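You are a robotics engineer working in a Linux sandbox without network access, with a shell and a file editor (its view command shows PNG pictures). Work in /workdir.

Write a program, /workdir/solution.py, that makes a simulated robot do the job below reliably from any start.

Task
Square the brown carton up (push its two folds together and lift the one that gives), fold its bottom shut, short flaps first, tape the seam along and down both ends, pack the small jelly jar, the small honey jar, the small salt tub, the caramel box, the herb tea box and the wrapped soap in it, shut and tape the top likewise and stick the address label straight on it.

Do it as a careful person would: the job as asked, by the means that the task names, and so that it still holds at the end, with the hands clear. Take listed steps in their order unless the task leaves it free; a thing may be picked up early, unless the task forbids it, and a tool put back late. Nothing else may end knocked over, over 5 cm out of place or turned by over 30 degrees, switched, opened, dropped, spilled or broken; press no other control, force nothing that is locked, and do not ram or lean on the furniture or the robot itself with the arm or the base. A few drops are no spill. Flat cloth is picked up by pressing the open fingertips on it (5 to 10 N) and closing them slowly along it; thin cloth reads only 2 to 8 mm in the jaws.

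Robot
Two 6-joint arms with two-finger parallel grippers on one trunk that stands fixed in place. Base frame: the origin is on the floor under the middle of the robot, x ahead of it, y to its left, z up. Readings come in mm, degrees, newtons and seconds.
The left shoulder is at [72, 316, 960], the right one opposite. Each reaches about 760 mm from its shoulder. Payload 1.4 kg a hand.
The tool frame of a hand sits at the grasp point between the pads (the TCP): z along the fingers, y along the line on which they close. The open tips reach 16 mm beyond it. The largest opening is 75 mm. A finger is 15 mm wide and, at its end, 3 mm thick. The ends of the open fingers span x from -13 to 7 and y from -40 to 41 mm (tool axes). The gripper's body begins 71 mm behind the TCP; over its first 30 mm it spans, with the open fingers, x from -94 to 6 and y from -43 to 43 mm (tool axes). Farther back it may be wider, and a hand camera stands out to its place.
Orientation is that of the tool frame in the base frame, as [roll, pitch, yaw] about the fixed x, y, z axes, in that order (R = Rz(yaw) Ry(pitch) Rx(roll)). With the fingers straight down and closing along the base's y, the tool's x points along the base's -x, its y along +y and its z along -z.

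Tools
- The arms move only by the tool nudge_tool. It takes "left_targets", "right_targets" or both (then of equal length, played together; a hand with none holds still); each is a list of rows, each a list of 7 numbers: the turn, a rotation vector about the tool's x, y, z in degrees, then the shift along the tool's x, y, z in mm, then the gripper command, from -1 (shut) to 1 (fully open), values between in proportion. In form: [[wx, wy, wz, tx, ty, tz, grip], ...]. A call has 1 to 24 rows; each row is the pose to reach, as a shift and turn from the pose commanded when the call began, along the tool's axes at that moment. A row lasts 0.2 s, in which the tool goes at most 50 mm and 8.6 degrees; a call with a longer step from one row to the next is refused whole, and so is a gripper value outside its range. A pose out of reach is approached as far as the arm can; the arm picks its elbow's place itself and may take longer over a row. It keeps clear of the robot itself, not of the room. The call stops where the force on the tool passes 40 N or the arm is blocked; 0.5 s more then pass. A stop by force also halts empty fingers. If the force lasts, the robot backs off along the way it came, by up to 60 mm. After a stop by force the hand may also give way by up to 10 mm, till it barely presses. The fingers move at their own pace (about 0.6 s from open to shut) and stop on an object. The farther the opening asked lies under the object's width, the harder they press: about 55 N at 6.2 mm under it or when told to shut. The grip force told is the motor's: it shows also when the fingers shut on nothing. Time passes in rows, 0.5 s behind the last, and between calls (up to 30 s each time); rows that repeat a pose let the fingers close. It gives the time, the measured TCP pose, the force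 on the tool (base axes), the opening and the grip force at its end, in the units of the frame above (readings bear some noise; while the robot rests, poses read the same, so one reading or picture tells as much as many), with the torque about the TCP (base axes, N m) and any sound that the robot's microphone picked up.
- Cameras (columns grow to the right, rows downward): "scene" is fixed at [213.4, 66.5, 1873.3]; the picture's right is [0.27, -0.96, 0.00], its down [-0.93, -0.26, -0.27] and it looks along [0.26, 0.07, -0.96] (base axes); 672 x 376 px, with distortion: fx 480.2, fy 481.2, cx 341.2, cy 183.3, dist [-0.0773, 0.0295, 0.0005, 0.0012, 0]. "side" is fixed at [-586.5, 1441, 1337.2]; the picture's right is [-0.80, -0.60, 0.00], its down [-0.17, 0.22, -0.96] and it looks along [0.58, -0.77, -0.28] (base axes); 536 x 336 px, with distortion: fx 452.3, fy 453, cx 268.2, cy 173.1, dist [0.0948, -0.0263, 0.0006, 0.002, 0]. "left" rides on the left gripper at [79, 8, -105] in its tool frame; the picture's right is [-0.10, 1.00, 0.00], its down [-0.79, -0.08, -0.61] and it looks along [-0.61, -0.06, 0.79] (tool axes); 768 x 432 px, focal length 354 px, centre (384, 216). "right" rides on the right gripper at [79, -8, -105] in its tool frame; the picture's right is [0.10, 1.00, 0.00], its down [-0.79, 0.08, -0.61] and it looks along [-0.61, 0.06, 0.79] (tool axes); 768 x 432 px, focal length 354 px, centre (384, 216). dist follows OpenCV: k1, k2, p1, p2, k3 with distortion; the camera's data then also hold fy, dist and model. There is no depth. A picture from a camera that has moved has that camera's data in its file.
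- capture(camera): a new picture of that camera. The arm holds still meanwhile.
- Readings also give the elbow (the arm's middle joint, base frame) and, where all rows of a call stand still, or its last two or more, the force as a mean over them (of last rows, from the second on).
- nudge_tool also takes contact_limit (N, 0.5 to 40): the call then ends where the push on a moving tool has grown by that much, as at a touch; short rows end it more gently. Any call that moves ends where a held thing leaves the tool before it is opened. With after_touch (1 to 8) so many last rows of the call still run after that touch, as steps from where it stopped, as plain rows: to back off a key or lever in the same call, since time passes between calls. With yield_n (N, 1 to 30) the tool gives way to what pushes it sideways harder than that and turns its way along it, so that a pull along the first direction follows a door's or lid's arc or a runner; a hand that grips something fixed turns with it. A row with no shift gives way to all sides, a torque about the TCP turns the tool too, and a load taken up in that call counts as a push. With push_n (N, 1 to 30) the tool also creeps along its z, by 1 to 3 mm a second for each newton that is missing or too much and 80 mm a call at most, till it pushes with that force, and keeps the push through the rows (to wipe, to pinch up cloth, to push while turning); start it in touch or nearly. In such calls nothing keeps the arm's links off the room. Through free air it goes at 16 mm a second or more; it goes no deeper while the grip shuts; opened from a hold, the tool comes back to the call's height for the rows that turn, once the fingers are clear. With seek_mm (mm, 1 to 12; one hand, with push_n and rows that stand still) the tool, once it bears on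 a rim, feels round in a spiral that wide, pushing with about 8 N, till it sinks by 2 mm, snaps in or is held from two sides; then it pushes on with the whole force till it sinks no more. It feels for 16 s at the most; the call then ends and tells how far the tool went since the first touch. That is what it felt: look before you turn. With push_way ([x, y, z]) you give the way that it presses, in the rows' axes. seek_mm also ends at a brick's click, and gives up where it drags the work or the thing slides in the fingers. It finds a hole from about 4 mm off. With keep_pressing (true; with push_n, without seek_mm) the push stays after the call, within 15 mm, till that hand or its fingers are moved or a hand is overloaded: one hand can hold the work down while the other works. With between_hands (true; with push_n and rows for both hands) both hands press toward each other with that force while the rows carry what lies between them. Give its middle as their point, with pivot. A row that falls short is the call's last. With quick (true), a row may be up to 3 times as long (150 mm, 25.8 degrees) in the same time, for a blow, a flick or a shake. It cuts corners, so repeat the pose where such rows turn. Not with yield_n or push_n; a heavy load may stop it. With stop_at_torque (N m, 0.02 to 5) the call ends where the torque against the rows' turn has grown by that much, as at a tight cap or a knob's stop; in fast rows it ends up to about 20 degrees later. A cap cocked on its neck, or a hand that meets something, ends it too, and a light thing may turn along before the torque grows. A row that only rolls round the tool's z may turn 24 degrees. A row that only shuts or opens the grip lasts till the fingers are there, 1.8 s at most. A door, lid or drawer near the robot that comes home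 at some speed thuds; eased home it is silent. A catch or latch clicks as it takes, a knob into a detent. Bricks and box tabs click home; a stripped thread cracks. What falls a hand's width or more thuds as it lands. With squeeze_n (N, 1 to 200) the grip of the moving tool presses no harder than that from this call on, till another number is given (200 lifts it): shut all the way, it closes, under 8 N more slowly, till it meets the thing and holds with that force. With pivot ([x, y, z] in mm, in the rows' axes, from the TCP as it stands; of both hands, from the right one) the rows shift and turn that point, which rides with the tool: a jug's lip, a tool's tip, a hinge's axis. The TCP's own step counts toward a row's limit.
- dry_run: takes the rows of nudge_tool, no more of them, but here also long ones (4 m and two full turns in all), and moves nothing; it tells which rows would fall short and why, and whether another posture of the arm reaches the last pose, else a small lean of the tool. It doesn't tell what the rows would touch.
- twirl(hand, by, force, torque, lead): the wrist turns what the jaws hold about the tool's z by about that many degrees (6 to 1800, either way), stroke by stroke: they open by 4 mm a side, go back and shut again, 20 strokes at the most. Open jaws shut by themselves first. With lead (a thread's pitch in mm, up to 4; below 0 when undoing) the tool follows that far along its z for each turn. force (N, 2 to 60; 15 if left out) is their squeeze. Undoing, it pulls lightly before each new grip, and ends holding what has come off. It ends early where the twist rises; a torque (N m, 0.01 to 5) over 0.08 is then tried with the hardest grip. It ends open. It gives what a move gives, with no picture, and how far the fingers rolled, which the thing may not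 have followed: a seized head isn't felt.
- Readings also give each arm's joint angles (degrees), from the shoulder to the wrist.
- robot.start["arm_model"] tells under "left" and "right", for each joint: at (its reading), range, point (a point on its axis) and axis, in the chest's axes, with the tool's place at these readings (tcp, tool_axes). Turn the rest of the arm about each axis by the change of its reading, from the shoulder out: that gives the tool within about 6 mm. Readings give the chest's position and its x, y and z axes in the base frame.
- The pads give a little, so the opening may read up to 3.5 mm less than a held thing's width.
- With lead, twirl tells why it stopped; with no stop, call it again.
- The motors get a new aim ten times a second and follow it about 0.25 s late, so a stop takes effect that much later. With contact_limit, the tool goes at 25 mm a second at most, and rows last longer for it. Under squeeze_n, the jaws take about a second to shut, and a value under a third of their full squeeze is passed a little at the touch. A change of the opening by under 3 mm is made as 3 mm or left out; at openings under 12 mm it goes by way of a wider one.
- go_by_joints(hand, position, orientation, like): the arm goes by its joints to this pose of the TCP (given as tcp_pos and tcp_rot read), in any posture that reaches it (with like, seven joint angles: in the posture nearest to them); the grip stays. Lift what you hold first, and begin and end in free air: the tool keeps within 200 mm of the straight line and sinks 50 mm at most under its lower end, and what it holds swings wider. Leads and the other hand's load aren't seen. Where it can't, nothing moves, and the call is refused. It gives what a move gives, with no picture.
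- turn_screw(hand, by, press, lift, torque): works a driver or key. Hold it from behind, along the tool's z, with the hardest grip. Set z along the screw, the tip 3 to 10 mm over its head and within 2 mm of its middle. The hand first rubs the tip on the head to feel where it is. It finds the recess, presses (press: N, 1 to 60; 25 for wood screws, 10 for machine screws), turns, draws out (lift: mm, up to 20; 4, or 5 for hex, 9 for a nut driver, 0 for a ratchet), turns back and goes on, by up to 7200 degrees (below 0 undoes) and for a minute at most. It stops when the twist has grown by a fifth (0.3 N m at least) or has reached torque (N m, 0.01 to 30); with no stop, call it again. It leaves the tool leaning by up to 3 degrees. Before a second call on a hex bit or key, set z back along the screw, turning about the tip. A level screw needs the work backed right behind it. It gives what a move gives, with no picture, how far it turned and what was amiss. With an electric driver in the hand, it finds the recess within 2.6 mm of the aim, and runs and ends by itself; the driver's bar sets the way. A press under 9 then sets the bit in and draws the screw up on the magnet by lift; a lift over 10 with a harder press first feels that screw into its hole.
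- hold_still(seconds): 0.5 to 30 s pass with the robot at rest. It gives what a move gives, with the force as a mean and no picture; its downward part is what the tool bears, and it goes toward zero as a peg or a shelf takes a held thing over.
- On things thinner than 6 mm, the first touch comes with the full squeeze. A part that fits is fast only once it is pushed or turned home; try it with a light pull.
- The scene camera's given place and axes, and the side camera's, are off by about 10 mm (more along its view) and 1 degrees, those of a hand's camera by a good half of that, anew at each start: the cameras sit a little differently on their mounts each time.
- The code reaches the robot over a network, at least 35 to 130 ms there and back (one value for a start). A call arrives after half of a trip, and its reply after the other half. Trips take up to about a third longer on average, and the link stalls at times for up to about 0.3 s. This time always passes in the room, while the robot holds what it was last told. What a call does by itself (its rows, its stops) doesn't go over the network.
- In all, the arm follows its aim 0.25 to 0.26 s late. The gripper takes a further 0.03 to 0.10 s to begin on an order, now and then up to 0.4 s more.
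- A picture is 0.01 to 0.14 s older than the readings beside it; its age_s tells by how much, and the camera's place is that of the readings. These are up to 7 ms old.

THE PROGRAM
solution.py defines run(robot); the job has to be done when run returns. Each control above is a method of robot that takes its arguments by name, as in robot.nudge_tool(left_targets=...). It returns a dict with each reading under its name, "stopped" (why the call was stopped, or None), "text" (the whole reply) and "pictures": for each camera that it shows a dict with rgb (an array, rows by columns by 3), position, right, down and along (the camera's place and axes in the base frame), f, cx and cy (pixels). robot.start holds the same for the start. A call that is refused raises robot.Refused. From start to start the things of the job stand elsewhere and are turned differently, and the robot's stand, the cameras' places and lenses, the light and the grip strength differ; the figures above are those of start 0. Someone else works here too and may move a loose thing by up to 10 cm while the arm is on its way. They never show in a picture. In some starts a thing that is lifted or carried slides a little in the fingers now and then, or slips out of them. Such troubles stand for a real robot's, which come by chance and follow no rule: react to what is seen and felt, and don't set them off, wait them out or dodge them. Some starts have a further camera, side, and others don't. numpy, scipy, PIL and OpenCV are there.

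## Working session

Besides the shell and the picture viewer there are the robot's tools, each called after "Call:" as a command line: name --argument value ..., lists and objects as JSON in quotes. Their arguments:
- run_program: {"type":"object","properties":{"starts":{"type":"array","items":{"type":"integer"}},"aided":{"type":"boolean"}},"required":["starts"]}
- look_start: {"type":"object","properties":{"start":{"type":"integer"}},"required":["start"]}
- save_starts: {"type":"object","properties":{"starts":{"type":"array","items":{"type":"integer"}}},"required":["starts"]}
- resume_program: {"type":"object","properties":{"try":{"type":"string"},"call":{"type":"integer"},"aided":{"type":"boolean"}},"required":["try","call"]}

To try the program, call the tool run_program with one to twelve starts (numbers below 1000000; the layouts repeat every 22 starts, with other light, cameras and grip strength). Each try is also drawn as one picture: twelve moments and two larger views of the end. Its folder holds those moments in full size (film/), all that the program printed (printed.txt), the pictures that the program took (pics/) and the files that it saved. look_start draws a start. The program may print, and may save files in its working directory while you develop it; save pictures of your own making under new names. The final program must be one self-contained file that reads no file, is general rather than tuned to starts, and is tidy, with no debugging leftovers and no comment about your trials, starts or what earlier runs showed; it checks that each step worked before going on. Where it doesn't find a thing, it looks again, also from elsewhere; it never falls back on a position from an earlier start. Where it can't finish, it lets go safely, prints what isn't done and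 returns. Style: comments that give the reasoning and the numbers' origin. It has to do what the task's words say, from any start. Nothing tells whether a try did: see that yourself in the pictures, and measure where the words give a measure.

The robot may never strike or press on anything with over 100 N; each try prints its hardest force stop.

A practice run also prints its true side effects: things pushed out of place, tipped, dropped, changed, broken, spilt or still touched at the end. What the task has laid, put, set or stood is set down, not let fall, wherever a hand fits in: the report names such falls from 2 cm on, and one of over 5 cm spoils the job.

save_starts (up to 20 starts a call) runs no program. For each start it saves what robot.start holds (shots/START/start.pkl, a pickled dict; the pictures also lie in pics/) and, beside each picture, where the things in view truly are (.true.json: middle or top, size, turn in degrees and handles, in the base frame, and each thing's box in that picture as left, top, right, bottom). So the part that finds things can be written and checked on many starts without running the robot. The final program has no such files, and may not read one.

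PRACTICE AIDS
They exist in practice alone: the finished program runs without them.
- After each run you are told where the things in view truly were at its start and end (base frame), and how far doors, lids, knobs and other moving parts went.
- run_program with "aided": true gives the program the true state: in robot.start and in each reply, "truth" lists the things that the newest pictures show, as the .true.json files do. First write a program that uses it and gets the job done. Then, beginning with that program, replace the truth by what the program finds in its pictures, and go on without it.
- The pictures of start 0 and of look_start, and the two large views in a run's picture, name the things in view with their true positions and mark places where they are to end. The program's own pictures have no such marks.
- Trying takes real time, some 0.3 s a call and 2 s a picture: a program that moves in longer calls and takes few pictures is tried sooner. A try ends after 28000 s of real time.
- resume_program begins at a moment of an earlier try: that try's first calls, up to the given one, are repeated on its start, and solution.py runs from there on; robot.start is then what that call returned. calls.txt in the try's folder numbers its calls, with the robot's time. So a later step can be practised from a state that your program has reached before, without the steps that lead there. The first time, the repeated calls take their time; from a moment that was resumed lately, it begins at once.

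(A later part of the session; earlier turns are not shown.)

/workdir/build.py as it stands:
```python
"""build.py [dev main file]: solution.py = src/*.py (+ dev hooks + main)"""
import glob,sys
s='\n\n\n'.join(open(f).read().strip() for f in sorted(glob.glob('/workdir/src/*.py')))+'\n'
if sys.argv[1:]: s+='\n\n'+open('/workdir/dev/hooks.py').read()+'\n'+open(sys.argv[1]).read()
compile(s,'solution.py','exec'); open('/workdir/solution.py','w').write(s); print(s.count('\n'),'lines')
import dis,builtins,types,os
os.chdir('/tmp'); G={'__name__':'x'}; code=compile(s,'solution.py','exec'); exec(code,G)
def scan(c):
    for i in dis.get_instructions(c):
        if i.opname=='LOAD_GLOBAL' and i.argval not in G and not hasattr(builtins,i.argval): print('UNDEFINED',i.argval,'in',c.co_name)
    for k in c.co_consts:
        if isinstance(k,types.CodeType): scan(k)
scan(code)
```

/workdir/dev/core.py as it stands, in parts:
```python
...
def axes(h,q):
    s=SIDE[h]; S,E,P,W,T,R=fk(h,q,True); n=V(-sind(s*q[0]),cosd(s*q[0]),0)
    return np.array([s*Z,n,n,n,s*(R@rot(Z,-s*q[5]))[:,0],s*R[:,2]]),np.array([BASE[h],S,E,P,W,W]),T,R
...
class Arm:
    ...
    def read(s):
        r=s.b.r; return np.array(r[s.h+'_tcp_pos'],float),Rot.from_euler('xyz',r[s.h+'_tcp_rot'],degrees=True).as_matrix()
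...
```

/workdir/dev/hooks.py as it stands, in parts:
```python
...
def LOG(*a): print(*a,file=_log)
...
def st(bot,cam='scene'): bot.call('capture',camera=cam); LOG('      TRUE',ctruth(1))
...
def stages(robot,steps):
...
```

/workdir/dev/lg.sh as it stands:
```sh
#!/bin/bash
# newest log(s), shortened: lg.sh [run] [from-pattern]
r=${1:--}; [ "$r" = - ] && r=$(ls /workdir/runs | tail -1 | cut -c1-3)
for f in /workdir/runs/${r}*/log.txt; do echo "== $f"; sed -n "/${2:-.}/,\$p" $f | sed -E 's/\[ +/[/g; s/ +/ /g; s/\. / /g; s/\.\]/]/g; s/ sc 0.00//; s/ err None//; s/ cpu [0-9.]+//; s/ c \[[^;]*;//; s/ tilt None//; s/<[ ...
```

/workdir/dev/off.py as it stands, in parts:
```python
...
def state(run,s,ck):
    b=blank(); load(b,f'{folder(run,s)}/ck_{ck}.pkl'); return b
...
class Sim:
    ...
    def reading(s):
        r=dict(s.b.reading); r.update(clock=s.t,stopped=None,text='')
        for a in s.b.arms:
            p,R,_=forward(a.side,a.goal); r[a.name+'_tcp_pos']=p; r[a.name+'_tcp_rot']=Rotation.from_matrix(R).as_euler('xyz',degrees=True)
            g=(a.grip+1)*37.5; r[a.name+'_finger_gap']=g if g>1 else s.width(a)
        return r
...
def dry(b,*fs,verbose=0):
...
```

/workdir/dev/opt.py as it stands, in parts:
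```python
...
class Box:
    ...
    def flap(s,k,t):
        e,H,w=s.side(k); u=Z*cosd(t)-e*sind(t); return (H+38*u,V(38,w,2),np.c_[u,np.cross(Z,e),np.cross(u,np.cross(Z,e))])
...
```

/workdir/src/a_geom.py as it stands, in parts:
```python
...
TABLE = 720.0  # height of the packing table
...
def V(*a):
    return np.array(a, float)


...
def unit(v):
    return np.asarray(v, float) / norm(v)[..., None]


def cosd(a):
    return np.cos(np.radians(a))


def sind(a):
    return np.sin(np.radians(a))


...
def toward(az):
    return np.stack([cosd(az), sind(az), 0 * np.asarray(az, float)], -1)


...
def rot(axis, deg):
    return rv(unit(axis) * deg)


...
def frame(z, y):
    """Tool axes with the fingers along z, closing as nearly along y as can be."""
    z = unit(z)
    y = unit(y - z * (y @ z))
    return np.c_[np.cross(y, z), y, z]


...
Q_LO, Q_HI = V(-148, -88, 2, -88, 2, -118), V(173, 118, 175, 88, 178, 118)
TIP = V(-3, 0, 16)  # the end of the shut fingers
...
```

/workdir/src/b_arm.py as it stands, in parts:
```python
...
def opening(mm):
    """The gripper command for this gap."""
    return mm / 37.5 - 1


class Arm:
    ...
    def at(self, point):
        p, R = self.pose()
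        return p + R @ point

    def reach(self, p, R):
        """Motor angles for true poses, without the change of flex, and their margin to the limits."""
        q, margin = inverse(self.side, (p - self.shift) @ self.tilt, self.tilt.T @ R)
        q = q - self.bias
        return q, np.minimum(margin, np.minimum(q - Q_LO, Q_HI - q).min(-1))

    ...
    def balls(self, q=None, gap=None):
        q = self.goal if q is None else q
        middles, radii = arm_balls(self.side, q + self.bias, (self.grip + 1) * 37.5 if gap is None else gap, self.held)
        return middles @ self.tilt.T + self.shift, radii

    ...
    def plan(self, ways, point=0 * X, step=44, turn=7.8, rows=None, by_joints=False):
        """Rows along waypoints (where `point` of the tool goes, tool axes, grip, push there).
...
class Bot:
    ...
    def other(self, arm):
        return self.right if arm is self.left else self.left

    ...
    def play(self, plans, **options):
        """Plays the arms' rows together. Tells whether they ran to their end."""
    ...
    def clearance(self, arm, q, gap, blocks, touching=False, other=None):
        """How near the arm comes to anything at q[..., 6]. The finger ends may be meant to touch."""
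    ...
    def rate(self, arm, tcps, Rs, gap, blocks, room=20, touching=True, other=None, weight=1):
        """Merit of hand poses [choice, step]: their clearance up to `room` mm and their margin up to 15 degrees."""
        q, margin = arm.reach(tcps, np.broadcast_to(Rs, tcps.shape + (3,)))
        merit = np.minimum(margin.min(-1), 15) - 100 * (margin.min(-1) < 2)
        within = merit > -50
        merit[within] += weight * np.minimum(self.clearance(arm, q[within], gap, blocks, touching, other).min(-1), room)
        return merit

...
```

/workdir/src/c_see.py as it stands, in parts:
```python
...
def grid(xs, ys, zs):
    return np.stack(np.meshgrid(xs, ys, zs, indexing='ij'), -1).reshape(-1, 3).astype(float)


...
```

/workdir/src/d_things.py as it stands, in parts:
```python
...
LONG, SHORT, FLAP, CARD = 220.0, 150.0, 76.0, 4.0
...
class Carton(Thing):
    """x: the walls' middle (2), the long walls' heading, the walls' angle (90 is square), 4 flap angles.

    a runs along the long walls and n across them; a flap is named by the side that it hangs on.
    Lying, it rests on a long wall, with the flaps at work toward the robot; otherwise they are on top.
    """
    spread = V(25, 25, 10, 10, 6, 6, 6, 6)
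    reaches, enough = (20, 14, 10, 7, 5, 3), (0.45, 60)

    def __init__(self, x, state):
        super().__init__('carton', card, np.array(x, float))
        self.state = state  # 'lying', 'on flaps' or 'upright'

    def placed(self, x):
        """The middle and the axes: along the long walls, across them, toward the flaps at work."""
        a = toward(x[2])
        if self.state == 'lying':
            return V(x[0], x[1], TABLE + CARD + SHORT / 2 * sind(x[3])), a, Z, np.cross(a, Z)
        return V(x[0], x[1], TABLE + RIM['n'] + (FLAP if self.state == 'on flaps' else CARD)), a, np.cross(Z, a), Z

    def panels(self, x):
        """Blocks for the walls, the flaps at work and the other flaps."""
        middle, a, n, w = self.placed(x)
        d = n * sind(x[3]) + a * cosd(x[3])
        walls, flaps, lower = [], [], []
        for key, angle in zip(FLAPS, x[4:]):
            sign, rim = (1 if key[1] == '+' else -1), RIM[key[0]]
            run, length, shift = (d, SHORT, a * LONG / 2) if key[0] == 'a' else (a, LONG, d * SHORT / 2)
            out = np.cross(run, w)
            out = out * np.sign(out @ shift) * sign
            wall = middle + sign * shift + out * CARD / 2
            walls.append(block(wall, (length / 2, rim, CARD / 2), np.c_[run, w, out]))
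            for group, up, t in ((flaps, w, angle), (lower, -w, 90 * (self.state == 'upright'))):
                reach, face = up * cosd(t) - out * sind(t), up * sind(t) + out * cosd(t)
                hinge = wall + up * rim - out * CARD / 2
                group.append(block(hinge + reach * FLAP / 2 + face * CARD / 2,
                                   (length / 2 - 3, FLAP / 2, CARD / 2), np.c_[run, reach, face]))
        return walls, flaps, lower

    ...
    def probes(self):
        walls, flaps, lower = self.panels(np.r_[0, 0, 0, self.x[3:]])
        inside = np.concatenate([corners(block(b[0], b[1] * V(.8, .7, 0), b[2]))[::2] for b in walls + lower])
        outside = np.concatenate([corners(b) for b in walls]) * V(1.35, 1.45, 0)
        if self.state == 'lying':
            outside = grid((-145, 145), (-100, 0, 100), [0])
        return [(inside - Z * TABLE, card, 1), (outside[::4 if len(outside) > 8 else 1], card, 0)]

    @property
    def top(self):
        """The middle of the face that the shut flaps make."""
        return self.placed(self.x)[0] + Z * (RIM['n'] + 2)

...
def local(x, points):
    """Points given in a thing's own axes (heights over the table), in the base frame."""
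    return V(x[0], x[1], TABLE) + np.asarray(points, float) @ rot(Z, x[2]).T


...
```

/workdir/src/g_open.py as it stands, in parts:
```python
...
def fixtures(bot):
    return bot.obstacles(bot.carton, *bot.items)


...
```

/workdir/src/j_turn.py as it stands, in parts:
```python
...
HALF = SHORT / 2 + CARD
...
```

```bash
cd /workdir && cat > dev/x.py <<'E'
def exp(bot):
    L,R=bot.arms; c=bot.carton; az=c.x[2]; M=rot(Z,az); p0=local(c.x,V(-20,0,150))
    for u in ((0,0,1),(.3,0,.95),(.55,0,.83),(-.3,0,.95),(0,.3,.95),(0,.6,.8),(.4,.4,.8)):
        u=unit(V(*u)); axes={}; ms=[]
        for a in bot.arms:
            inw=M[:,1]*a.side; B=frame(u,Y if abs(u[1])<.5 else X)
            Rs=V(*[rot(inw,r)@frame(inw,Z)@B.T for r in range(0,360,10)])
            m=bot.rate(a,(p0-inw*HALF-Rs@TIP)[:,None]+V(0*Z,-30*Z),Rs[:,None],0,fixtures(bot),12,other=((),())); axes[a]=Rs[m.argmax()]; ms.append(round(m.max()))
        LOG('----',u.tolist(),ms,[axes[a][2,2].round(2) for a in bot.arms])
        if min(ms)<0: continue
        def w(a,off,f=0,up=0): inw=M[:,1]*a.side; return p0-inw*(HALF+off)+Z*up,axes[a],-1,inw*f
        def go(*s,log=0):
            bot.play({a:a.plan([w(a,*s)],TIP,rows=3) for a in bot.arms})
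            if log: LOG(s,*[((a.at(TIP)-w(a,*s)[0])@M).round() for a in bot.arms],'F',*[(V(*bot.reading[a.name+'_wrist_force'])@M).round() for a in bot.arms])
        for a in bot.arms: bot.go(a,*w(a,30,up=20)[:3],point=TIP)
        go(10); go(-1); go(0,8,log=1); go(0,8,-15,log=1); go(0,8,-30,log=1); go(0,0,-30); go(30,0,-10)
    st(bot)
QUIET=QUIET+('go',)
def run(robot): stages(robot,[('turn',exp)])
E
python3 build.py dev/x.py
```

```text
2246 lines
```

Call:
resume_program --try "072_start1" --call 300 --aided true

```text
start 1: the program ran to its end; ended at 437 s after 10 calls; force stops 0; side effects: none; picture: runs/080_start1/film.png
truly, at the start (base frame, mm): brown carton middle [539.0, -40.0, 722.0], turned -100.0 degrees; small jelly jar middle [438.0, 242.0, 751.0], turned -137.0 degrees; brown carton inside top [495.0, -32.0, 798.0], turned -100.0 degrees; small honey jar middle [545.0, 364.0, 751.0], turned -42.0 degrees; small salt tub middle [525.0, 496.0, 750.0], turned 70.0 degrees; caramel box middle [377.0, -52.0, 750.0], turned -107.0 degrees; herb tea box middle [419.0, -373.0, 752.0], turned -89.0 degrees; wrapped soap middle [419.0, -461.0, 737.0], turned -116.0 degrees; address label middle [659.0, 353.0, 795.0], turned -99.0 degrees; brown carton back bottom flap middle [427.0, -173.0, 731.0], turned to 0.0 degrees (shut 90.0, open 0.0); brown carton right bottom flap middle [425.0, -208.0, 724.0], turned to -0.0 degrees (shut 90.0, open 0.0); brown carton front bottom flap middle [452.0, -25.0, 722.0], turned to 0.0 degrees (shut 90.0, open 0.0); brown carton left bottom flap middle [461.0, 9.0, 728.0], turned to 0.0 degrees (shut 90.0, open 0.0); brown carton back wall middle [514.0, -188.0, 731.0], turned to 178.0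 degrees (shut 90.0, open 0.0); brown carton left wall middle [545.0, -5.0, 728.0], turned to 2.0 degrees (shut 90.0, open 0.0); brown carton back top flap middle [602.0, -203.0, 731.0], turned to 0.0 degrees (shut 90.0, open 0.0)
truly, at the end (base frame, mm): brown carton middle [423.0, -85.0, 846.0], turned -35.0 degrees; small jelly jar middle [439.0, 286.0, 751.0], turned -137.0 degrees; brown carton inside top [467.0, -22.0, 891.0], turned -35.0 degrees; small honey jar middle [545.0, 364.0, 751.0], turned -42.0 degrees; small salt tub middle [525.0, 496.0, 750.0], turned 70.0 degrees; caramel box middle [525.0, -397.0, 750.0], turned -106.0 degrees; herb tea box middle [419.0, -373.0, 752.0], turned -89.0 degrees; wrapped soap middle [419.0, -461.0, 737.0], turned -116.0 degrees; address label middle [659.0, 353.0, 795.0], turned -99.0 degrees; brown carton back wall middle [517.0, 37.0, 846.0], turned to 92.5 degrees (shut 90.0, open 0.0); brown carton front bottom flap middle [445.0, -53.0, 897.0], turned to 90.3 degrees (shut 90.0, open 0.0); brown carton back bottom flap middle [495.0, 6.0, 897.0], turned to 90.3 degrees (shut 90.0, open 0.0); brown carton front top flap middle [423.0, -84.0, 758.0], turned to 0.4 degrees (shut 90.0, open 0.0); brown carton left bottom flap middle [409.0, 18.0, 893.0], turned to 90.0 degrees (shut 90.0, open 0.0); brown carton back top flap middle [516.0, 36.0, 758.0], turned to 1.3 degrees (shut 90.0, open 0.0); brown carton left wall middle [379.0, 41.0, 846.0], turned to 87.5 degrees (shut 90.0, open 0.0)
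truly, parts that move: brown carton back bottom flap turns from 90 (shut) to 0 (open) degrees: 0 at the start, 0 to 90.3 on the way, 90.3 at the end; brown carton right bottom flap turns from 90 (shut) to 0 (open) degrees: -0 at the start, -0 to 90 on the way, 90 at the end; brown carton front bottom flap turns from 90 (shut) to 0 (open) degrees: 0 at the start, 0 to 90.3 on the way, 90.3 at the end; brown carton left bottom flap turns from 90 (shut) to 0 (open) degrees: 0 at the start, 0 to 90 on the way, 90 at the end; brown carton back wall turns from 90 (shut) to 0 (open) degrees: 178 at the start, 92.5 to 178 on the way, 92.5 at the end; brown carton left wall turns from 90 (shut) to 0 (open) degrees: 2 at the start, 2 to 87.5 on the way, 87.5 at the end; brown carton back top flap turns from 90 (shut) to 0 (open) degrees: 0 at the start, 0 to 1.6 on the way, 1.3 at the end; brown carton front top flap turns from 90 (shut) to 0 (open) degrees: 0.4 at the start, 0.4 to 0.4 on the way, 0.4 at the end
DONE 436
```

```bash
cd /workdir && dev/lg.sh | grep -v dq
```

```text
== /workdir/runs/080_start1/log.txt
restored /workdir/runs/079_start1/ck_turn.key
CKPT turn call 300 t 418
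---- [0.0, 0.0, 1.0] [-166, -119] [np.float64(-0.0), np.float64(0.0)]
---- [0.3011313679370974, 0.0, 0.9535826651341417] [-137, -108] [np.float64(-0.15), np.float64(-0.1)]
---- [0.552380364401192, 0.0, 0.8335921862781622] [27, -103] [np.float64(-0.48), np.float64(-0.36)]
---- [-0.3011313679370974, 0.0, 0.9535826651341417] [-117, 27] [np.float64(-0.05), np.float64(-0.28)]
---- [0.0, 0.3011313679370974, 0.9535826651341417] [-101, 27] [np.float64(-0.19), np.float64(-0.3)]
---- [0.0, 0.6, 0.8] [-127, 27] [np.float64(-0.46), np.float64(-0.39)]
---- [0.408248290463863, 0.408248290463863, 0.816496580927726] [27, 27] [np.float64(-0.55), np.float64(-0.44)]
(0, 8) [-1 2 -3] [-2 -3 -6] F [2 10 -2] [0 -9 -3]
(0, 8, -15) [1 3 0] [-2 -2 -5] F [-1 8 1] [1 -8 4]
(0, 8, -30) [2 3 2] [-3 -1 -4] F [0 8 1] [0 -8 4]
 TRUE cin [467, -22, 891] yaw -35.0; bb=90 fb=90 lb=90 bt=1 ft=0 bw=92 lw=88
CKPT end call 310 t 436
```

```bash
cd /workdir && cat > dev/x.py <<'E'
def exp(bot):
    L,R=bot.arms; c=bot.carton; az=c.x[2]; M=rot(Z,az); p0=local(c.x,V(-50,0,160))
    for us in (((.55,0,.83),(-.3,0,.95)),((.55,.15,.83),(0,.3,.95)),((.75,0,.66),(.75,0,.66)),('in62','in62'),('in45','in45')):
        axes={}; ms=[]; pt={}; gap=0
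        for a,u in zip(bot.arms,us):
            inw=M[:,1]*a.side; pt[a]=TIP
            if isinstance(u,str):
                t=int(u[2:]); z=M@toward(85*a.side)*sind(t)-Z*cosd(t); Rs=V(rot(z,180*(a is L))@frame(z,Z)); gap=75; pt[a]=V(-3,-37.5*np.sign(Rs[0,2,1]),16)
            else:
                u=unit(V(*u)); B=frame(u,Y); Rs=V(*[rot(inw,r)@frame(inw,Z)@B.T for r in range(0,360,10)])
            m=bot.rate(a,(p0-inw*HALF-Rs@pt[a])[:,None]+V(0*Z,-24*Z),Rs[:,None],gap,fixtures(bot),12,other=((),())); axes[a]=Rs[m.argmax()]; ms.append(round(m.max()))
        LOG('----',us,ms,[float(axes[a][2,2].round(2)) for a in bot.arms])
        if min(ms)<0: continue
        def w(a,off,f=0,up=0): inw=M[:,1]*a.side; return p0-inw*(HALF+off)+Z*up,axes[a],opening(gap),inw*f
        def go(*s,log=0):
            bot.play({a:a.plan([w(a,*s)],pt[a],rows=3) for a in bot.arms})
            if log: LOG(s,*[((a.at(pt[a])-w(a,*s)[0])@M).round() for a in bot.arms],'F',*[(V(*bot.reading[a.name+'_wrist_force'])@M).round() for a in bot.arms])
        for a in bot.arms: bot.go(a,*w(a,30,up=20)[:3],point=pt[a])
        go(10); go(-1); go(0,8,log=1); go(0,8,-12,log=1); go(0,8,-24,log=1); go(0,0,-10); go(30,0,10)
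    st(bot)
QUIET=QUIET+('go',)
def run(robot): stages(robot,[('turn',exp)])
E
python3 build.py dev/x.py
```

```text
2249 lines
```

Call:
resume_program --try "072_start1" --call 300 --aided true

```text
start 1: the program ran to its end; ended at 449 s after 19 calls; force stops 0; side effects: none; picture: runs/081_start1/film.png
truly, at the start (base frame, mm): brown carton middle [539.0, -40.0, 722.0], turned -100.0 degrees; small jelly jar middle [438.0, 242.0, 751.0], turned -137.0 degrees; brown carton inside top [495.0, -32.0, 798.0], turned -100.0 degrees; small honey jar middle [545.0, 364.0, 751.0], turned -42.0 degrees; small salt tub middle [525.0, 496.0, 750.0], turned 70.0 degrees; caramel box middle [377.0, -52.0, 750.0], turned -107.0 degrees; herb tea box middle [419.0, -373.0, 752.0], turned -89.0 degrees; wrapped soap middle [419.0, -461.0, 737.0], turned -116.0 degrees; address label middle [659.0, 353.0, 795.0], turned -99.0 degrees; brown carton back bottom flap middle [427.0, -173.0, 731.0], turned to 0.0 degrees (shut 90.0, open 0.0); brown carton right bottom flap middle [425.0, -208.0, 724.0], turned to -0.0 degrees (shut 90.0, open 0.0); brown carton front bottom flap middle [452.0, -25.0, 722.0], turned to 0.0 degrees (shut 90.0, open 0.0); brown carton left bottom flap middle [461.0, 9.0, 728.0], turned to 0.0 degrees (shut 90.0, open 0.0); brown carton back wall middle [514.0, -188.0, 731.0], turned to 178.0 degrees (shut 90.0, open 0.0); brown carton left wall middle [545.0, -5.0, 728.0], turned to 2.0 degrees (shut 90.0, open 0.0); brown carton back top flap middle [602.0, -203.0, 731.0], turned to 0.0 degrees (shut 90.0, open 0.0)
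truly, at the end (base frame, mm): brown carton middle [429.0, -89.0, 846.0], turned -29.0 degrees; small jelly jar middle [439.0, 286.0, 751.0], turned -137.0 degrees; brown carton inside top [466.0, -21.0, 891.0], turned -29.0 degrees; small honey jar middle [545.0, 364.0, 751.0], turned -42.0 degrees; small salt tub middle [525.0, 496.0, 750.0], turned 70.0 degrees; caramel box middle [525.0, -397.0, 750.0], turned -106.0 degrees; herb tea box middle [419.0, -373.0, 752.0], turned -89.0 degrees; wrapped soap middle [419.0, -461.0, 737.0], turned -116.0 degrees; address label middle [659.0, 353.0, 795.0], turned -99.0 degrees; brown carton back wall middle [509.0, 43.0, 846.0], turned to 92.5 degrees (shut 90.0, open 0.0); brown carton front bottom flap middle [447.0, -55.0, 897.0], turned to 90.3 degrees (shut 90.0, open 0.0); brown carton back bottom flap middle [490.0, 9.0, 897.0], turned to 90.3 degrees (shut 90.0, open 0.0); brown carton left bottom flap middle [403.0, 11.0, 893.0], turned to 90.0 degrees (shut 90.0, open 0.0); brown carton left wall middle [371.0, 31.0, 846.0], turned to 87.5 degrees (shut 90.0, open 0.0); brown carton front top flap middle [429.0, -88.0, 758.0], turned to 0.8 degrees (shut 90.0, open 0.0); brown carton back top flap middle [508.0, 42.0, 758.0], turned to 1.2 degrees (shut 90.0, open 0.0)
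truly, parts that move: brown carton back bottom flap turns from 90 (shut) to 0 (open) degrees: 0 at the start, 0 to 90.3 on the way, 90.3 at the end; brown carton right bottom flap turns from 90 (shut) to 0 (open) degrees: -0 at the start, -0 to 90 on the way, 90 at the end; brown carton front bottom flap turns from 90 (shut) to 0 (open) degrees: 0 at the start, 0 to 90.3 on the way, 90.3 at the end; brown carton left bottom flap turns from 90 (shut) to 0 (open) degrees: 0 at the start, 0 to 90 on the way, 90 at the end; brown carton back wall turns from 90 (shut) to 0 (open) degrees: 178 at the start, 92.5 to 178 on the way, 92.5 at the end; brown carton left wall turns from 90 (shut) to 0 (open) degrees: 2 at the start, 2 to 87.5 on the way, 87.5 at the end; brown carton back top flap turns from 90 (shut) to 0 (open) degrees: 0 at the start, 0 to 1.9 on the way, 1.2 at the end; brown carton front top flap turns from 90 (shut) to 0 (open) degrees: 0.4 at the start, -0.4 to 0.8 on the way, 0.8 at the end
DONE 449
```

```bash
cd /workdir && dev/lg.sh | grep -v dq
```

```text
== /workdir/runs/081_start1/log.txt
restored /workdir/runs/080_start1/ck_turn.key
CKPT turn call 300 t 418
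---- ((0.55, 0, 0.83), (-0.3, 0, 0.95)) [27, 27] [-0.52, -0.28]
(0, 8) [-2 1 -5] [-1 -3 -4] F [-3 7 -2] [0 -11 -3]
(0, 8, -12) [1 5 -3] [2 2 8] F [-3 7 2] [-1 -11 4]
(0, 8, -24) [2 8 -1] [5 5 19] F [-1 11 2] [-1 -12 8]
---- ((0.55, 0.15, 0.83), (0, 0.3, 0.95)) [27, 27] [-0.52, -0.3]
(0, 8) [-2 1 -5] [-0 -1 -2] F [4 11 -2] [0 -9 -0]
(0, 8, -12) [-1 1 0] [-0 -1 -1] F [-0 9 1] [-0 -10 2]
(0, 8, -24) [-1 1 0] [-0 -1 -0] F [-0 9 2] [-1 -11 2]
---- ((0.75, 0, 0.66), (0.75, 0, 0.66)) [27, -99] [-0.74, -0.13]
---- ('in62', 'in62') [-128, 27] [-0.47, -0.47]
---- ('in45', 'in45') [-105, 27] [-0.71, -0.71]
 TRUE cin [466, -21, 891] yaw -29.0; bb=90 fb=90 lb=90 bt=1 ft=1 bw=92 lw=88
CKPT end call 319 t 449
```

```bash
cd /workdir && cat > dev/x.py <<'E'
def exp(bot):
    L,R=bot.arms; c=bot.carton; az=c.x[2]; M=rot(Z,az); p0=local(c.x,V(-60,0,165))
    for t in (62,45,32):
        z=M@toward(88)*sind(t)-Z*cosd(t); zl=M@toward(-65)*sind(55)-Z*cosd(55)
        axes={R:frame(z,Z),L:rot(zl,180)@frame(zl,Z)}; pt={L:TIP,R:V(-3,-37.5*np.sign(axes[R][2,1]),16)}
        def w(a,off,f=0,up=0): inw=M[:,1]*a.side; return p0-inw*(HALF+off)+Z*up,axes[a],1 if a is R else -1,inw*f
        def go(*s):
            bot.play({a:a.plan([w(a,*s)],pt[a],rows=3) for a in bot.arms}); return [int(round((a.at(pt[a])-w(a,*s)[0])[2])) for a in bot.arms]
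        for a in bot.arms: bot.go(a,*w(a,25,up=20)[:3],point=pt[a])
        go(10); go(-1); LOG('inner',t,go(0,8),go(0,8,-10),go(0,8,-20)); go(0,0,-5); go(30,0,20)
    spot={L:V(400,190,720),R:V(420,-240,720)}
    US=[(x,0) for x in (-.5,-.35,-.2,0,.2,.35,.5)]+[(x,y) for x in (-.3,0,.3) for y in (.1,.2)]
    def A(a,u): return rot(Z,-20*a.side*-1)@frame(-Z,Y)@frame(V(u[0],u[1]*a.side,np.sqrt(1-u[0]**2-u[1]**2)),Y).T
    for a in bot.arms: bot.go(a,spot[a]+Z*40,A(a,US[0]),-1,point=TIP)
    for u in US:
        def go(up,f=0,dx=0):
            bot.play({a:a.plan([(spot[a]+Z*up+X*dx,A(a,u),-1,-Z*f)],TIP,rows=3) for a in bot.arms}); return V(*[(a.at(TIP)-spot[a]-X*dx)[0] for a in bot.arms])
        go(15); go(-1); e=go(0,8); LOG(u,(go(0,8,-22)-e).round()); go(0,0,-10); go(15)
QUIET=QUIET+('go',)
def run(robot): stages(robot,[('turn',exp)])
E
python3 build.py dev/x.py
```

```text
2247 lines
```

Call:
resume_program --try "072_start1" --call 300 --aided true

```text
start 1: the program ran to its end; ended at 457 s after 28 calls; force stops 0; side effects: none; picture: runs/082_start1/film.png
truly, at the start (base frame, mm): brown carton middle [539.0, -40.0, 722.0], turned -100.0 degrees; small jelly jar middle [438.0, 242.0, 751.0], turned -137.0 degrees; brown carton inside top [495.0, -32.0, 798.0], turned -100.0 degrees; small honey jar middle [545.0, 364.0, 751.0], turned -42.0 degrees; small salt tub middle [525.0, 496.0, 750.0], turned 70.0 degrees; caramel box middle [377.0, -52.0, 750.0], turned -107.0 degrees; herb tea box middle [419.0, -373.0, 752.0], turned -89.0 degrees; wrapped soap middle [419.0, -461.0, 737.0], turned -116.0 degrees; address label middle [659.0, 353.0, 795.0], turned -99.0 degrees; brown carton back bottom flap middle [427.0,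 -173.0, 731.0], turned to 0.0 degrees (shut 90.0, open 0.0); brown carton right bottom flap middle [425.0, -208.0, 724.0], turned to -0.0 degrees (shut 90.0, open 0.0); brown carton front bottom flap middle [452.0, -25.0, 722.0], turned to 0.0 degrees (shut 90.0, open 0.0); brown carton left bottom flap middle [461.0, 9.0, 728.0], turned to 0.0 degrees (shut 90.0, open 0.0); brown carton back wall middle [514.0, -188.0, 731.0], turned to 178.0 degrees (shut 90.0, open 0.0); brown carton left wall middle [545.0, -5.0, 728.0], turned to 2.0 degrees (shut 90.0, open 0.0); brown carton back top flap middle [602.0, -203.0, 731.0], turned to 0.0 degrees (shut 90.0, open 0.0)
truly, at the end (base frame, mm): brown carton middle [425.0, -86.0, 846.0], turned -29.0 degrees; small jelly jar middle [439.0, 286.0, 751.0], turned -137.0 degrees; brown carton inside top [462.0, -19.0, 891.0], turned -29.0 degrees; small honey jar middle [545.0, 364.0, 751.0], turned -42.0 degrees; small salt tub middle [525.0, 496.0, 750.0], turned 70.0 degrees; caramel box middle [525.0, -397.0, 750.0], turned -106.0 degrees; herb tea box middle [419.0, -373.0, 752.0], turned -89.0 degrees; wrapped soap middle [419.0, -461.0, 737.0], turned -116.0 degrees; address label middle [659.0, 353.0, 795.0], turned -99.0 degrees; brown carton front bottom flap middle [444.0, -53.0, 897.0], turned to 90.2 degrees (shut 90.0, open 0.0); brown carton left bottom flap middle [400.0, 14.0, 893.0], turned to 90.0 degrees (shut 90.0, open 0.0); brown carton left wall middle [367.0, 34.0, 846.0], turned to 87.5 degrees (shut 90.0, open 0.0); brown carton back bottom flap middle [487.0, 12.0, 897.0], turned to 90.3 degrees (shut 90.0, open 0.0); brown carton left top flap middle [368.0, 34.0, 762.0], turned to 0.3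 degrees (shut 90.0, open 0.0); brown carton back top flap middle [505.0, 44.0, 758.0], turned to 0.9 degrees (shut 90.0, open 0.0); brown carton right bottom flap middle [530.0, -55.0, 893.0], turned to 90.0 degrees (shut 90.0, open 0.0)
truly, parts that move: brown carton back bottom flap turns from 90 (shut) to 0 (open) degrees: 0 at the start, 0 to 90.3 on the way, 90.3 at the end; brown carton right bottom flap turns from 90 (shut) to 0 (open) degrees: -0 at the start, -0 to 90 on the way, 90 at the end; brown carton front bottom flap turns from 90 (shut) to 0 (open) degrees: 0 at the start, 0 to 90.3 on the way, 90.2 at the end; brown carton left bottom flap turns from 90 (shut) to 0 (open) degrees: 0 at the start, 0 to 90 on the way, 90 at the end; brown carton back wall turns from 90 (shut) to 0 (open) degrees: 178 at the start, 92.5 to 178 on the way, 92.5 at the end; brown carton left wall turns from 90 (shut) to 0 (open) degrees: 2 at the start, 2 to 87.5 on the way, 87.5 at the end; brown carton back top flap turns from 90 (shut) to 0 (open) degrees: 0 at the start, 0 to 2.7 on the way, 0.9 at the end; brown carton front top flap turns from 90 (shut) to 0 (open) degrees: 0.4 at the start, 0.4 to 0.4 on the way, 0.4 at the end
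FAILED turn Failed('the right hand cannot reach [ 420. -240.  760.]')
```

```bash
cd /workdir && dev/lg.sh | grep -v dq
```

```text
== /workdir/runs/082_start1/log.txt
restored /workdir/runs/081_start1/ck_turn.key
CKPT turn call 300 t 418
inner 62 [-4, -5] [4, 0] [4, -2]
inner 45 [-4, -3] [4, 7] [4, 5]
inner 32 [-5, -2] [4, 5] [4, 11]
FAILED turn the right hand cannot reach [420 -240 760]
```

```bash
cd /workdir && cat > dev/x.py <<'E'
def exp(bot):
    L,R=bot.arms
    spot={L:V(385,200,720),R:V(400,-230,720)}
    US=[(x,0) for x in (-.5,-.35,-.2,0,.2,.35,.5)]+[(x,y) for x in (.3,0,-.3) for y in (.1,.2,.35)]
    def A(a,u): return rot(Z,15*a.side+75*a.side)@frame(-Z,Y)@frame(V(u[0],u[1]*a.side,np.sqrt(1-u[0]**2-u[1]**2)),Y).T
    for a in bot.arms: LOG([round(a.reach(spot[a]-A(a,u)@TIP,A(a,u))[1]) for u in US])
    for a in bot.arms: bot.go(a,spot[a]+Z*40,A(a,US[0]),-1,point=TIP)
    for u in US:
        def go(up,f=0,dx=0):
            bot.play({a:a.plan([(spot[a]+Z*up+X*dx,A(a,u),-1,-Z*f)],TIP,rows=3) for a in bot.arms}); return V(*[(a.at(TIP)-spot[a]-X*dx)[0] for a in bot.arms])
        go(15,0,8); go(-1); e=go(0,8); LOG(u,(go(0,8,-30)-e).round()); go(0,0,-10); go(15)
QUIET=QUIET+('go',)
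def run(robot): stages(robot,[('turn',exp)])
E
python3 build.py dev/x.py; cat > /tmp/t7.py <<'E'
exec(open('/workdir/dev/off.py').read())
b=state(76,1,'turn'); exec(open('/workdir/dev/x.py').read().split('QUIET')[0].replace('LOG([','print(['))
dry(b,exp)
E
python3 /tmp/t7.py
```

```text
2240 lines
[40, 48, 54, 51, 45, 41, 36, 43, 41, 31, 52, 48, 39, 57, 60, 53]
[42, 49, 50, 45, 39, 34, 29, 36, 37, 33, 46, 46, 39, 55, 57, 51]
t113 expR:herb 21=-21
```

```bash
cd /workdir && sed -i 's/rot(Z,15\*a.side+75\*a.side)/rot(Z,-90 if a is L else -75)/; s/R:V(400,-230,720)/R:V(390,-245,720)/' dev/x.py && python3 /tmp/t7.py && python3 build.py dev/x.py
```

```text
[40, 48, 54, 51, 45, 41, 36, 43, 41, 31, 52, 48, 39, 57, 60, 53]
[49, 51, 47, 40, 34, 29, 23, 31, 30, 30, 40, 39, 30, 48, 39, 26]
t115 expR:herb 17=-25
2240 lines
```

```bash
cd /workdir && sed -i 's/R:V(390,-245,720)/R:V(390,-205,720)/; s/else -75/else -10/; s/(-.5,-.35,-.2,0,.2,.35,.5)/(-.5,-.35,-.2,0,.2,.35,.5)/' dev/x.py && python3 /tmp/t7.py;  sed -i 's/else -10/else 30/' dev/x.py && python3 /tmp/t7.py
```

```text
[40, 48, 54, 51, 45, 41, 36, 43, 41, 31, 52, 48, 39, 57, 60, 53]
[11, 26, 40, 56, 55, 45, 36, 52, 56, 61, 52, 48, 40, 27, 23, 15]
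t113 
[40, 48, 54, 51, 45, 41, 36, 43, 41, 31, 52, 48, 39, 57, 60, 53]
[8, 24, 38, 56, 55, 44, 34, 46, 45, 43, 58, 59, 60, 30, 31, 29]
t114 expR:J4=3 
```

```bash
cd /workdir && sed -i 's/else 30)/else -10)/' dev/x.py && cat dev/x.py && python3 /tmp/t7.py && python3 build.py dev/x.py
```

```text
def exp(bot):
    L,R=bot.arms
    spot={L:V(385,200,720),R:V(390,-205,720)}
    US=[(x,0) for x in (-.5,-.35,-.2,0,.2,.35,.5)]+[(x,y) for x in (.3,0,-.3) for y in (.1,.2,.35)]
    def A(a,u): return rot(Z,-90 if a is L else -10)@frame(-Z,Y)@frame(V(u[0],u[1]*a.side,np.sqrt(1-u[0]**2-u[1]**2)),Y).T
    for a in bot.arms: LOG([round(a.reach(spot[a]-A(a,u)@TIP,A(a,u))[1]) for u in US])
    for a in bot.arms: bot.go(a,spot[a]+Z*40,A(a,US[0]),-1,point=TIP)
    for u in US:
        def go(up,f=0,dx=0):
            bot.play({a:a.plan([(spot[a]+Z*up+X*dx,A(a,u),-1,-Z*f)],TIP,rows=3) for a in bot.arms}); return V(*[(a.at(TIP)-spot[a]-X*dx)[0] for a in bot.arms])
        go(15,0,8); go(-1); e=go(0,8); LOG(u,(go(0,8,-30)-e).round()); go(0,0,-10); go(15)
QUIET=QUIET+('go',)
def run(robot): stages(robot,[('turn',exp)])
[40, 48, 54, 51, 45, 41, 36, 43, 41, 31, 52, 48, 39, 57, 60, 53]
[11, 26, 40, 56, 55, 45, 36, 52, 56, 61, 52, 48, 40, 27, 23, 15]
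t113 
2240 lines
```

Call:
resume_program --try "072_start1" --call 300 --aided true

```text
start 1: the program ran to its end; ended at 429 s after 4 calls; force stops 0; side effects: parcel front bottom is still touched; picture: runs/083_start1/film.png
truly, at the start (base frame, mm): brown carton middle [539.0, -40.0, 722.0], turned -100.0 degrees; small jelly jar middle [438.0, 242.0, 751.0], turned -137.0 degrees; brown carton inside top [495.0, -32.0, 798.0], turned -100.0 degrees; small honey jar middle [545.0, 364.0, 751.0], turned -42.0 degrees; small salt tub middle [525.0, 496.0, 750.0], turned 70.0 degrees; caramel box middle [377.0, -52.0, 750.0], turned -107.0 degrees; herb tea box middle [419.0, -373.0, 752.0], turned -89.0 degrees; wrapped soap middle [419.0, -461.0, 737.0], turned -116.0 degrees; address label middle [659.0, 353.0, 795.0], turned -99.0 degrees; brown carton back bottom flap middle [427.0, -173.0, 731.0], turned to 0.0 degrees (shut 90.0, open 0.0); brown carton right bottom flap middle [425.0, -208.0, 724.0], turned to -0.0 degrees (shut 90.0, open 0.0); brown carton front bottom flap middle [452.0, -25.0, 722.0], turned to 0.0 degrees (shut 90.0, open 0.0); brown carton left bottom flap middle [461.0, 9.0, 728.0], turned to 0.0 degrees (shut 90.0, open 0.0); brown carton back wall middle [514.0, -188.0, 731.0], turned to 178.0 degrees (shut 90.0, open 0.0); brown carton left wall middle [545.0, -5.0, 728.0], turned to 2.0 degrees (shut 90.0, open 0.0); brown carton back top flap middle [602.0, -203.0, 731.0], turned to 0.0 degrees (shut 90.0, open 0.0)
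truly, at the end (base frame, mm): brown carton middle [452.0, -141.0, 846.0], turned -18.0 degrees; small jelly jar middle [439.0, 286.0, 751.0], turned -137.0 degrees; brown carton inside top [476.0, -68.0, 891.0], turned -18.0 degrees; small honey jar middle [545.0, 364.0, 751.0], turned -42.0 degrees; small salt tub middle [525.0, 496.0, 750.0], turned 70.0 degrees; caramel box middle [525.0, -397.0, 750.0], turned -106.0 degrees; herb tea box middle [419.0, -373.0, 752.0], turned -89.0 degrees; wrapped soap middle [419.0, -461.0, 737.0], turned -116.0 degrees; address label middle [659.0, 353.0, 795.0], turned -99.0 degrees; brown carton front bottom flap middle [464.0, -105.0, 897.0], turned to 90.3 degrees (shut 90.0, open 0.0); brown carton front top flap middle [452.0, -142.0, 758.0], turned to -1.3 degrees (shut 90.0, open 0.0); brown carton left bottom flap middle [409.0, -48.0, 893.0], turned to 90.0 degrees (shut 90.0, open 0.0); brown carton left wall middle [373.0, -34.0, 847.0], turned to 87.5 degrees (shut 90.0, open 0.0); brown carton right bottom flap middle [550.0, -91.0, 893.0], turned to 90.0 degrees (shut 90.0, open 0.0); brown carton back bottom flap middle [494.0, -34.0, 897.0], turned to 90.3 degrees (shut 90.0, open 0.0); brown carton left top flap middle [373.0, -34.0, 762.0], turned to 0.3 degrees (shut 90.0, open 0.0)
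truly, parts that move: brown carton back bottom flap turns from 90 (shut) to 0 (open) degrees: 0 at the start, 0 to 90.3 on the way, 90.3 at the end; brown carton right bottom flap turns from 90 (shut) to 0 (open) degrees: -0 at the start, -0 to 90 on the way, 90 at the end; brown carton front bottom flap turns from 90 (shut) to 0 (open) degrees: 0 at the start, 0 to 90.3 on the way, 90.3 at the end; brown carton left bottom flap turns from 90 (shut) to 0 (open) degrees: 0 at the start, 0 to 90 on the way, 90 at the end; brown carton back wall turns from 90 (shut) to 0 (open) degrees: 178 at the start, 92.5 to 178 on the way, 92.5 at the end; brown carton left wall turns from 90 (shut) to 0 (open) degrees: 2 at the start, 2 to 87.5 on the way, 87.5 at the end; brown carton back top flap turns from 90 (shut) to 0 (open) degrees: 0 at the start, -8.8 to 0 on the way, -8.8 at the end; brown carton front top flap turns from 90 (shut) to 0 (open) degrees: 0.4 at the start, -1.3 to 0.4 on the way, -1.3 at the end
FAILED turn Failed('the right arm was stopped on its way')
```

```bash
cd /workdir && dev/lg.sh | grep -v dq
```

```text
== /workdir/runs/083_start1/log.txt
restored /workdir/runs/082_start1/ck_turn.key
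CKPT turn call 300 t 418
[40, 48, 54, 51, 45, 41, 36, 43, 41, 31, 52, 48, 39, 57, 60, 53]
[11, 26, 40, 56, 55, 45, 36, 52, 56, 61, 52, 48, 40, 27, 23, 15]
 ! 301 the left forearm leant on something, up to 13 N
 ! 302 stopped in row 12 (right hand): the arm was blocked (hand on something outside); the commanded pose is now the measured one the left forearm leant on something, up to 16 N
 ! 303 stopped in row 3 (right hand): the arm was blocked (hand on something outside); the commanded pose is now the measured one 
 ! 304 stopped in row 3 (right hand): the arm was blocked (hand on something outside); the commanded pose is now the measured one 
FAILED turn the right arm was stopped on its way
```

```bash
cd /workdir
python3 - <<'E'
s=open('/workdir/src/d_things.py').read()
s=s.replace("""    Lying, it rests on a long wall, with the flaps at work toward the robot; otherwise they are on top.
""","""    Lying on a long wall or on end, it has the flaps at work toward the robot; otherwise they are on top.
""")
s=s.replace("# 'lying', 'on flaps' or 'upright'","# 'lying', 'on flaps', 'on end' or 'upright'")
s=s.replace("""a, Z, np.cross(a, Z)
""","""a, Z, np.cross(a, Z)
        if self.state == 'on end':
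            return V(x[0], x[1], TABLE + CARD + LONG / 2), Z, np.cross(Z, a), -a
""")
s=s.replace("90 * (self.state == 'upright')","90 * (self.state in ('on end', 'upright'))")
s=s.replace("""            outside = grid((-145, 145), (-100, 0, 100), [0])
""","""            outside = grid((-145, 145), (-100, 0, 100), [0])
        if self.state == 'on end':
            outside = grid((-110, -40, 30), (-115, 115), [220])
""")
open('/workdir/src/d_things.py','w').write(s)
E
cat > /tmp/t8.py <<'E'
exec(open('/workdir/dev/off.py').read())
b=state(76,1,'turn'); L,R=b.arms
def hand(arm,p,az,psi,phi=35,flip=1):
    inw=toward(az+90)*arm.side; d=toward(az)*sind(psi)-Z*cosd(psi)
    A=frame(inw*sind(phi)+d*cosd(phi),toward(az+90)*flip); pad=V(-3,-37.5*arm.side*flip,16)
    return p-inw*79-A@pad,A
def show(name,p,az,psis):
    print(name,*[f"| {psi}: "+'/'.join(f"{a.reach(*hand(a,p,az,psi))[1]:.0f}" for a in b.arms)+f" c{min(b.clearance(a,a.reach(*hand(a,p,az,psi))[0],75,b.room,True,b.other(a).balls(b.other(a).reach(*hand(b.other(a),p,az,psi))[0],75)) for a in b.arms):.0f}" for psi in psis])
for c in (V(463,-18,-30),V(455,-15,-37),V(500,-15,-33)):
    show('start',local(c,V(-85,0,154)),c[2],(30,45,60,75))
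    show('top',local(c,V(-85,0,262)),c[2],(0,10,20,30))
for x in (520,550,580):
  for az in (0,-10):
    show(f'hang {x} {az}',V(x-94,10,982),az,(0,10,20,30)); show(f'end',V(x,0,915),az,(0,10,20,30))
def side_grip(c,lean,up,flip):
    middle,_,axes=c.panels(c.x)[1][3]; run,reach,face=axes.T
    return middle+reach*31+run*up,frame(-reach*cosd(lean)-run*sind(lean),face*flip)
for flip in (1,-1):
 for lean,up in ((20,0),(20,-50),(30,55),(35,70),(25,30)):
  print(flip,lean,up,*[f"{x},{az}: {R.reach(*side_grip(Carton((x,0,az,90,0,0,0,0),'on end'),lean,up,flip))[1]:.0f}" for x in (500,530,560) for az in (0,-10)],'|',*[f"{R.reach(*side_grip(Carton((*x,90,0,0,0,0),'upright'),lean,up,flip))[1]:.0f}" for x in ((455,20,-30),(480,20,-30),(455,0,-30))])
E
export OMP_NUM_THREADS=1 OPENBLAS_NUM_THREADS=1; python3 /tmp/t8.py
```

```text
start | 30: 45/43 c18 | 45: 41/38 c-0 | 60: 36/33 c-1 | 75: 24/29 c7
top | 0: -32/44 c19 | 10: -3/49 c19 | 20: 15/53 c19 | 30: 31/57 c19
start | 30: 43/47 c13 | 45: 36/45 c-6 | 60: 30/34 c-7 | 75: 24/20 c1
top | 0: -46/42 c20 | 10: -15/44 c19 | 20: 5/45 c19 | 30: 21/47 c19
start | 30: 43/51 c19 | 45: 38/46 c19 | 60: 33/41 c19 | 75: 28/31 c19
top | 0: -72/44 c27 | 10: -39/48 c19 | 20: 1/53 c19 | 30: 21/57 c19
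hang 520 0 | 0: 14/15 c19 | 10: 29/30 c19 | 20: 42/43 c19 | 30: 55/56 c19
end | 0: -27/-27 c22 | 10: 19/19 c19 | 20: 40/40 c19 | 30: 56/56 c19
hang 520 -10 | 0: -1/27 c19 | 10: 18/38 c19 | 20: 34/49 c19 | 30: 49/60 c19
end | 0: -61/17 c38 | 10: -22/36 c19 | 20: 25/51 c19 | 30: 45/63 c19
hang 550 0 | 0: 7/8 c19 | 10: 25/25 c19 | 20: 40/41 c19 | 30: 54/55 c19
end | 0: -55/-55 c36 | 10: -8/-7 c19 | 20: 27/27 c19 | 30: 46/46 c19
hang 550 -10 | 0: -31/22 c22 | 10: 11/35 c19 | 20: 30/47 c19 | 30: 47/59 c19
end | 0: -89/-21 c49 | 10: -50/22 c31 | 20: 4/40 c19 | 30: 33/55 c19
hang 580 0 | 0: -26/-29 c23 | 10: 18/16 c19 | 20: 36/36 c19 | 30: 52/52 c19
end | 0: -83/-82 c48 | 10: -44/-44 c31 | 20: 8/8 c19 | 30: 34/34 c19
hang 580 -10 | 0: -57/14 c34 | 10: -21/31 c19 | 20: 24/45 c19 | 30: 43/57 c19
end | 0: -117/-48 c48 | 10: -77/-2 c50 | 20: -36/27 c23 | 30: 17/45 c19
1 20 0 500,0: -35 500,-10: -13 530,0: -39 530,-10: -21 560,0: -42 560,-10: -27 | -1 -3 -4
1 20 -50 500,0: -34 500,-10: -12 530,0: -39 530,-10: -20 560,0: -42 560,-10: -26 | 5 3 3
1 30 55 500,0: -26 500,-10: -5 530,0: -31 530,-10: -12 560,0: -35 560,-10: -18 | -26 -42 -18
1 35 70 500,0: -23 500,-10: -3 530,0: -28 530,-10: -9 560,0: -32 560,-10: -15 | -40 -63 -34
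1 25 30 500,0: -30 500,-10: -8 530,0: -35 530,-10: -16 560,0: -38 560,-10: -21 | -8 -17 -10
-1 20 0 500,0: 27 500,-10: 28 530,0: 31 530,-10: 31 560,0: 36 560,-10: 34 | -3 -26 -1
-1 20 -50 500,0: 25 500,-10: 28 530,0: 25 530,-10: 31 560,0: 26 560,-10: 34 | 7 0 8
-1 30 55 500,0: 37 500,-10: 37 530,0: 41 530,-10: 39 560,0: 46 560,-10: 42 | -57 -80 -52
-1 35 70 500,0: 43 500,-10: 42 530,0: 47 530,-10: 44 560,0: 52 560,-10: 46 | -76 -100 -72
-1 25 30 500,0: 31 500,-10: 32 530,0: 35 530,-10: 35 560,0: 40 560,-10: 38 | -31 -54 -25
```

```bash
cd /workdir && cat > /tmp/t8.py <<'E'
exec(open('/workdir/dev/off.py').read())
b=state(76,1,'turn'); L,R=b.arms
def side_grip(c,arm,lean,up,flip):
    middle,_,axes=c.panels(c.x)[1][3 if arm is R else 2]; run,reach,face=axes.T
    return middle+reach*31+run*up,frame(-reach*cosd(lean)-run*sind(lean),face*flip)
def m(arm,c,*g):
    q,mm=arm.reach(*side_grip(c,arm,*g)); M=np.minimum(q-Q_LO,Q_HI-q); cl=b.clearance(arm,q,30,b.room,True,((),()))
    return f"{mm:.0f}"+(f"J{M.argmin()+1}" if mm<10 else '')+(f"c{cl:.0f}" if cl<15 else '')
for arm in (R,L):
 for flip in (1,-1):
  for lean,up in ((0,10),(0,40),(10,-10),(10,20),(20,-30),(20,0),(30,-60),(40,-80)):
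   print(arm.name[0],flip,lean,up,'cam%+.0f'%side_grip(Carton((500,0,0,90,0,0,0,0),'on end'),arm,lean,up,flip)[1][2,0],*[m(arm,Carton((*x,90,0,0,0,0),'on end'),lean,up,flip) for x in ((523,-53,-30),(523,-30,-15),(540,-10,0),(570,-70,-30))],'|',*[m(arm,Carton((*x,90,0,0,0,0),'upright'),lean,up,flip) for x in ((455,20,-30),(480,20,-30),(455,-10,-30))])
E
python3 /tmp/t8.py
```

```text
r 1 0 10 cam+1 -6J4c-25 -61J6c-27 -62J6c-6 -55J6c13 | 6J6 4J6 3J6
r 1 0 40 cam+1 -8J4c5 -61J6c-31 -62J6c-15 -56J6 | 2J6 1J6 -1J6
r 1 10 -10 cam+1 9J5c11 -28J6c-28 -51J6c-17 3J6 | 5J6 3J6 1J6
r 1 10 20 cam+1 9J5 -29J6c-28 -51J6c-18 3J6 | 1J6 -1J6 -2J6
r 1 20 -30 cam+1 19c12 -11J6c-20 -41J6c-13 13 | 2J6 0J6 -1J6
r 1 20 0 cam+1 19 -11J6c-20 -41J6c-13 13 | -1J6 -3J6 -5J6
r 1 30 -60 cam+1 29c1 -3J6c-10 -33J6c-3 16c1 | 1J6 -2J6 -3J6
r 1 40 -80 cam+1 27c-3 0J6c-3 -29J6c-3 16c-3 | -4J6 -7J4 -7J6
r -1 0 10 cam-1 -39J6 -6J4c-31 -15J4c-15 4J5 | 14 8J4 17
r -1 0 40 cam-1 -38J6 0J4c-25 -8J4c-13 4J5 | 10 0J4 13
r -1 10 -10 cam-1 9J5 19c-6 7J4c-4 11 | 9J4 1J4 11
r -1 10 20 cam-1 9J5 19 15c11 11 | 3J4 -20J4 6J4
r -1 20 -30 cam-1 19 27 28 21 | 4J4 -5J4 6J4
r -1 20 0 cam-1 19 27 31 21 | -3J4 -26J4 -0J4
r -1 30 -60 cam-1 29 36 36 31 | 1J4 -7J4 3J4
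r -1 40 -80 cam-1 39 46 43 41 | -3J4 -13J4 -2J4
l 1 0 10 cam-1 -16J4 -20J4c-9 -13J4c-13 -6J4 | -45J4 -66J4 -58J4
l 1 0 40 cam-1 -9J4 -12J4c-8 -6J4c-12 0J4 | -73J4 -95J4 -87J4
l 1 10 -10 cam-1 1J4 -1J4c1 10J4c-3 10 | -61J4 -83J4 -75J4
l 1 10 20 cam-1 8J4 7J4c11 17c12 16 | -90J4 -112J4 -103J4
l 1 20 -30 cam-1 19 18 30 27 | -74J4 -96J4 -88J4
l 1 20 0 cam-1 26 26 34 33 | -103J4 -125J4 -117J4
l 1 30 -60 cam-1 34 33 39 42 | -73J4 -95J4 -87J4
l 1 40 -80 cam-1 46 41 46 58 | -77J4 -99J4 -91J4
l -1 0 10 cam+1 -62J6 -62J6c4 -61J6c-6 -62J6 | -58J6 -57J6 -62J6
l -1 0 40 cam+1 -62J6 -62J6c-9 -61J6c-13 -62J6 | -58J6 -57J6 -62J6
l -1 10 -10 cam+1 -63J6 -57J6c-11 -49J6c-16 -63J6 | -58J6 -57J6 -62J6
l -1 10 20 cam+1 -63J6 -57J6c-13 -49J6c-16 -63J6 | -59J6 -57J6 -62J6
l -1 20 -30 cam+1 -63J6 -52J6c-10 -38J6c-11 -62J6 | -59J6 -57J6 -62J6
l -1 20 0 cam+1 -63J6 -52J6c-10 -39J6c-11 -62J6 | -59J6 -58J6 -62J6
l -1 30 -60 cam+1 -62J6c1 -48J6c-0 -31J6c-1 -62J6c1 | -59J6 -58J6 -62J6
l -1 40 -80 cam+1 -62J6c-3 -45J6c-3 -26J6c-3 -61J6c-3 | -59J6 -58J6 -62J6
```

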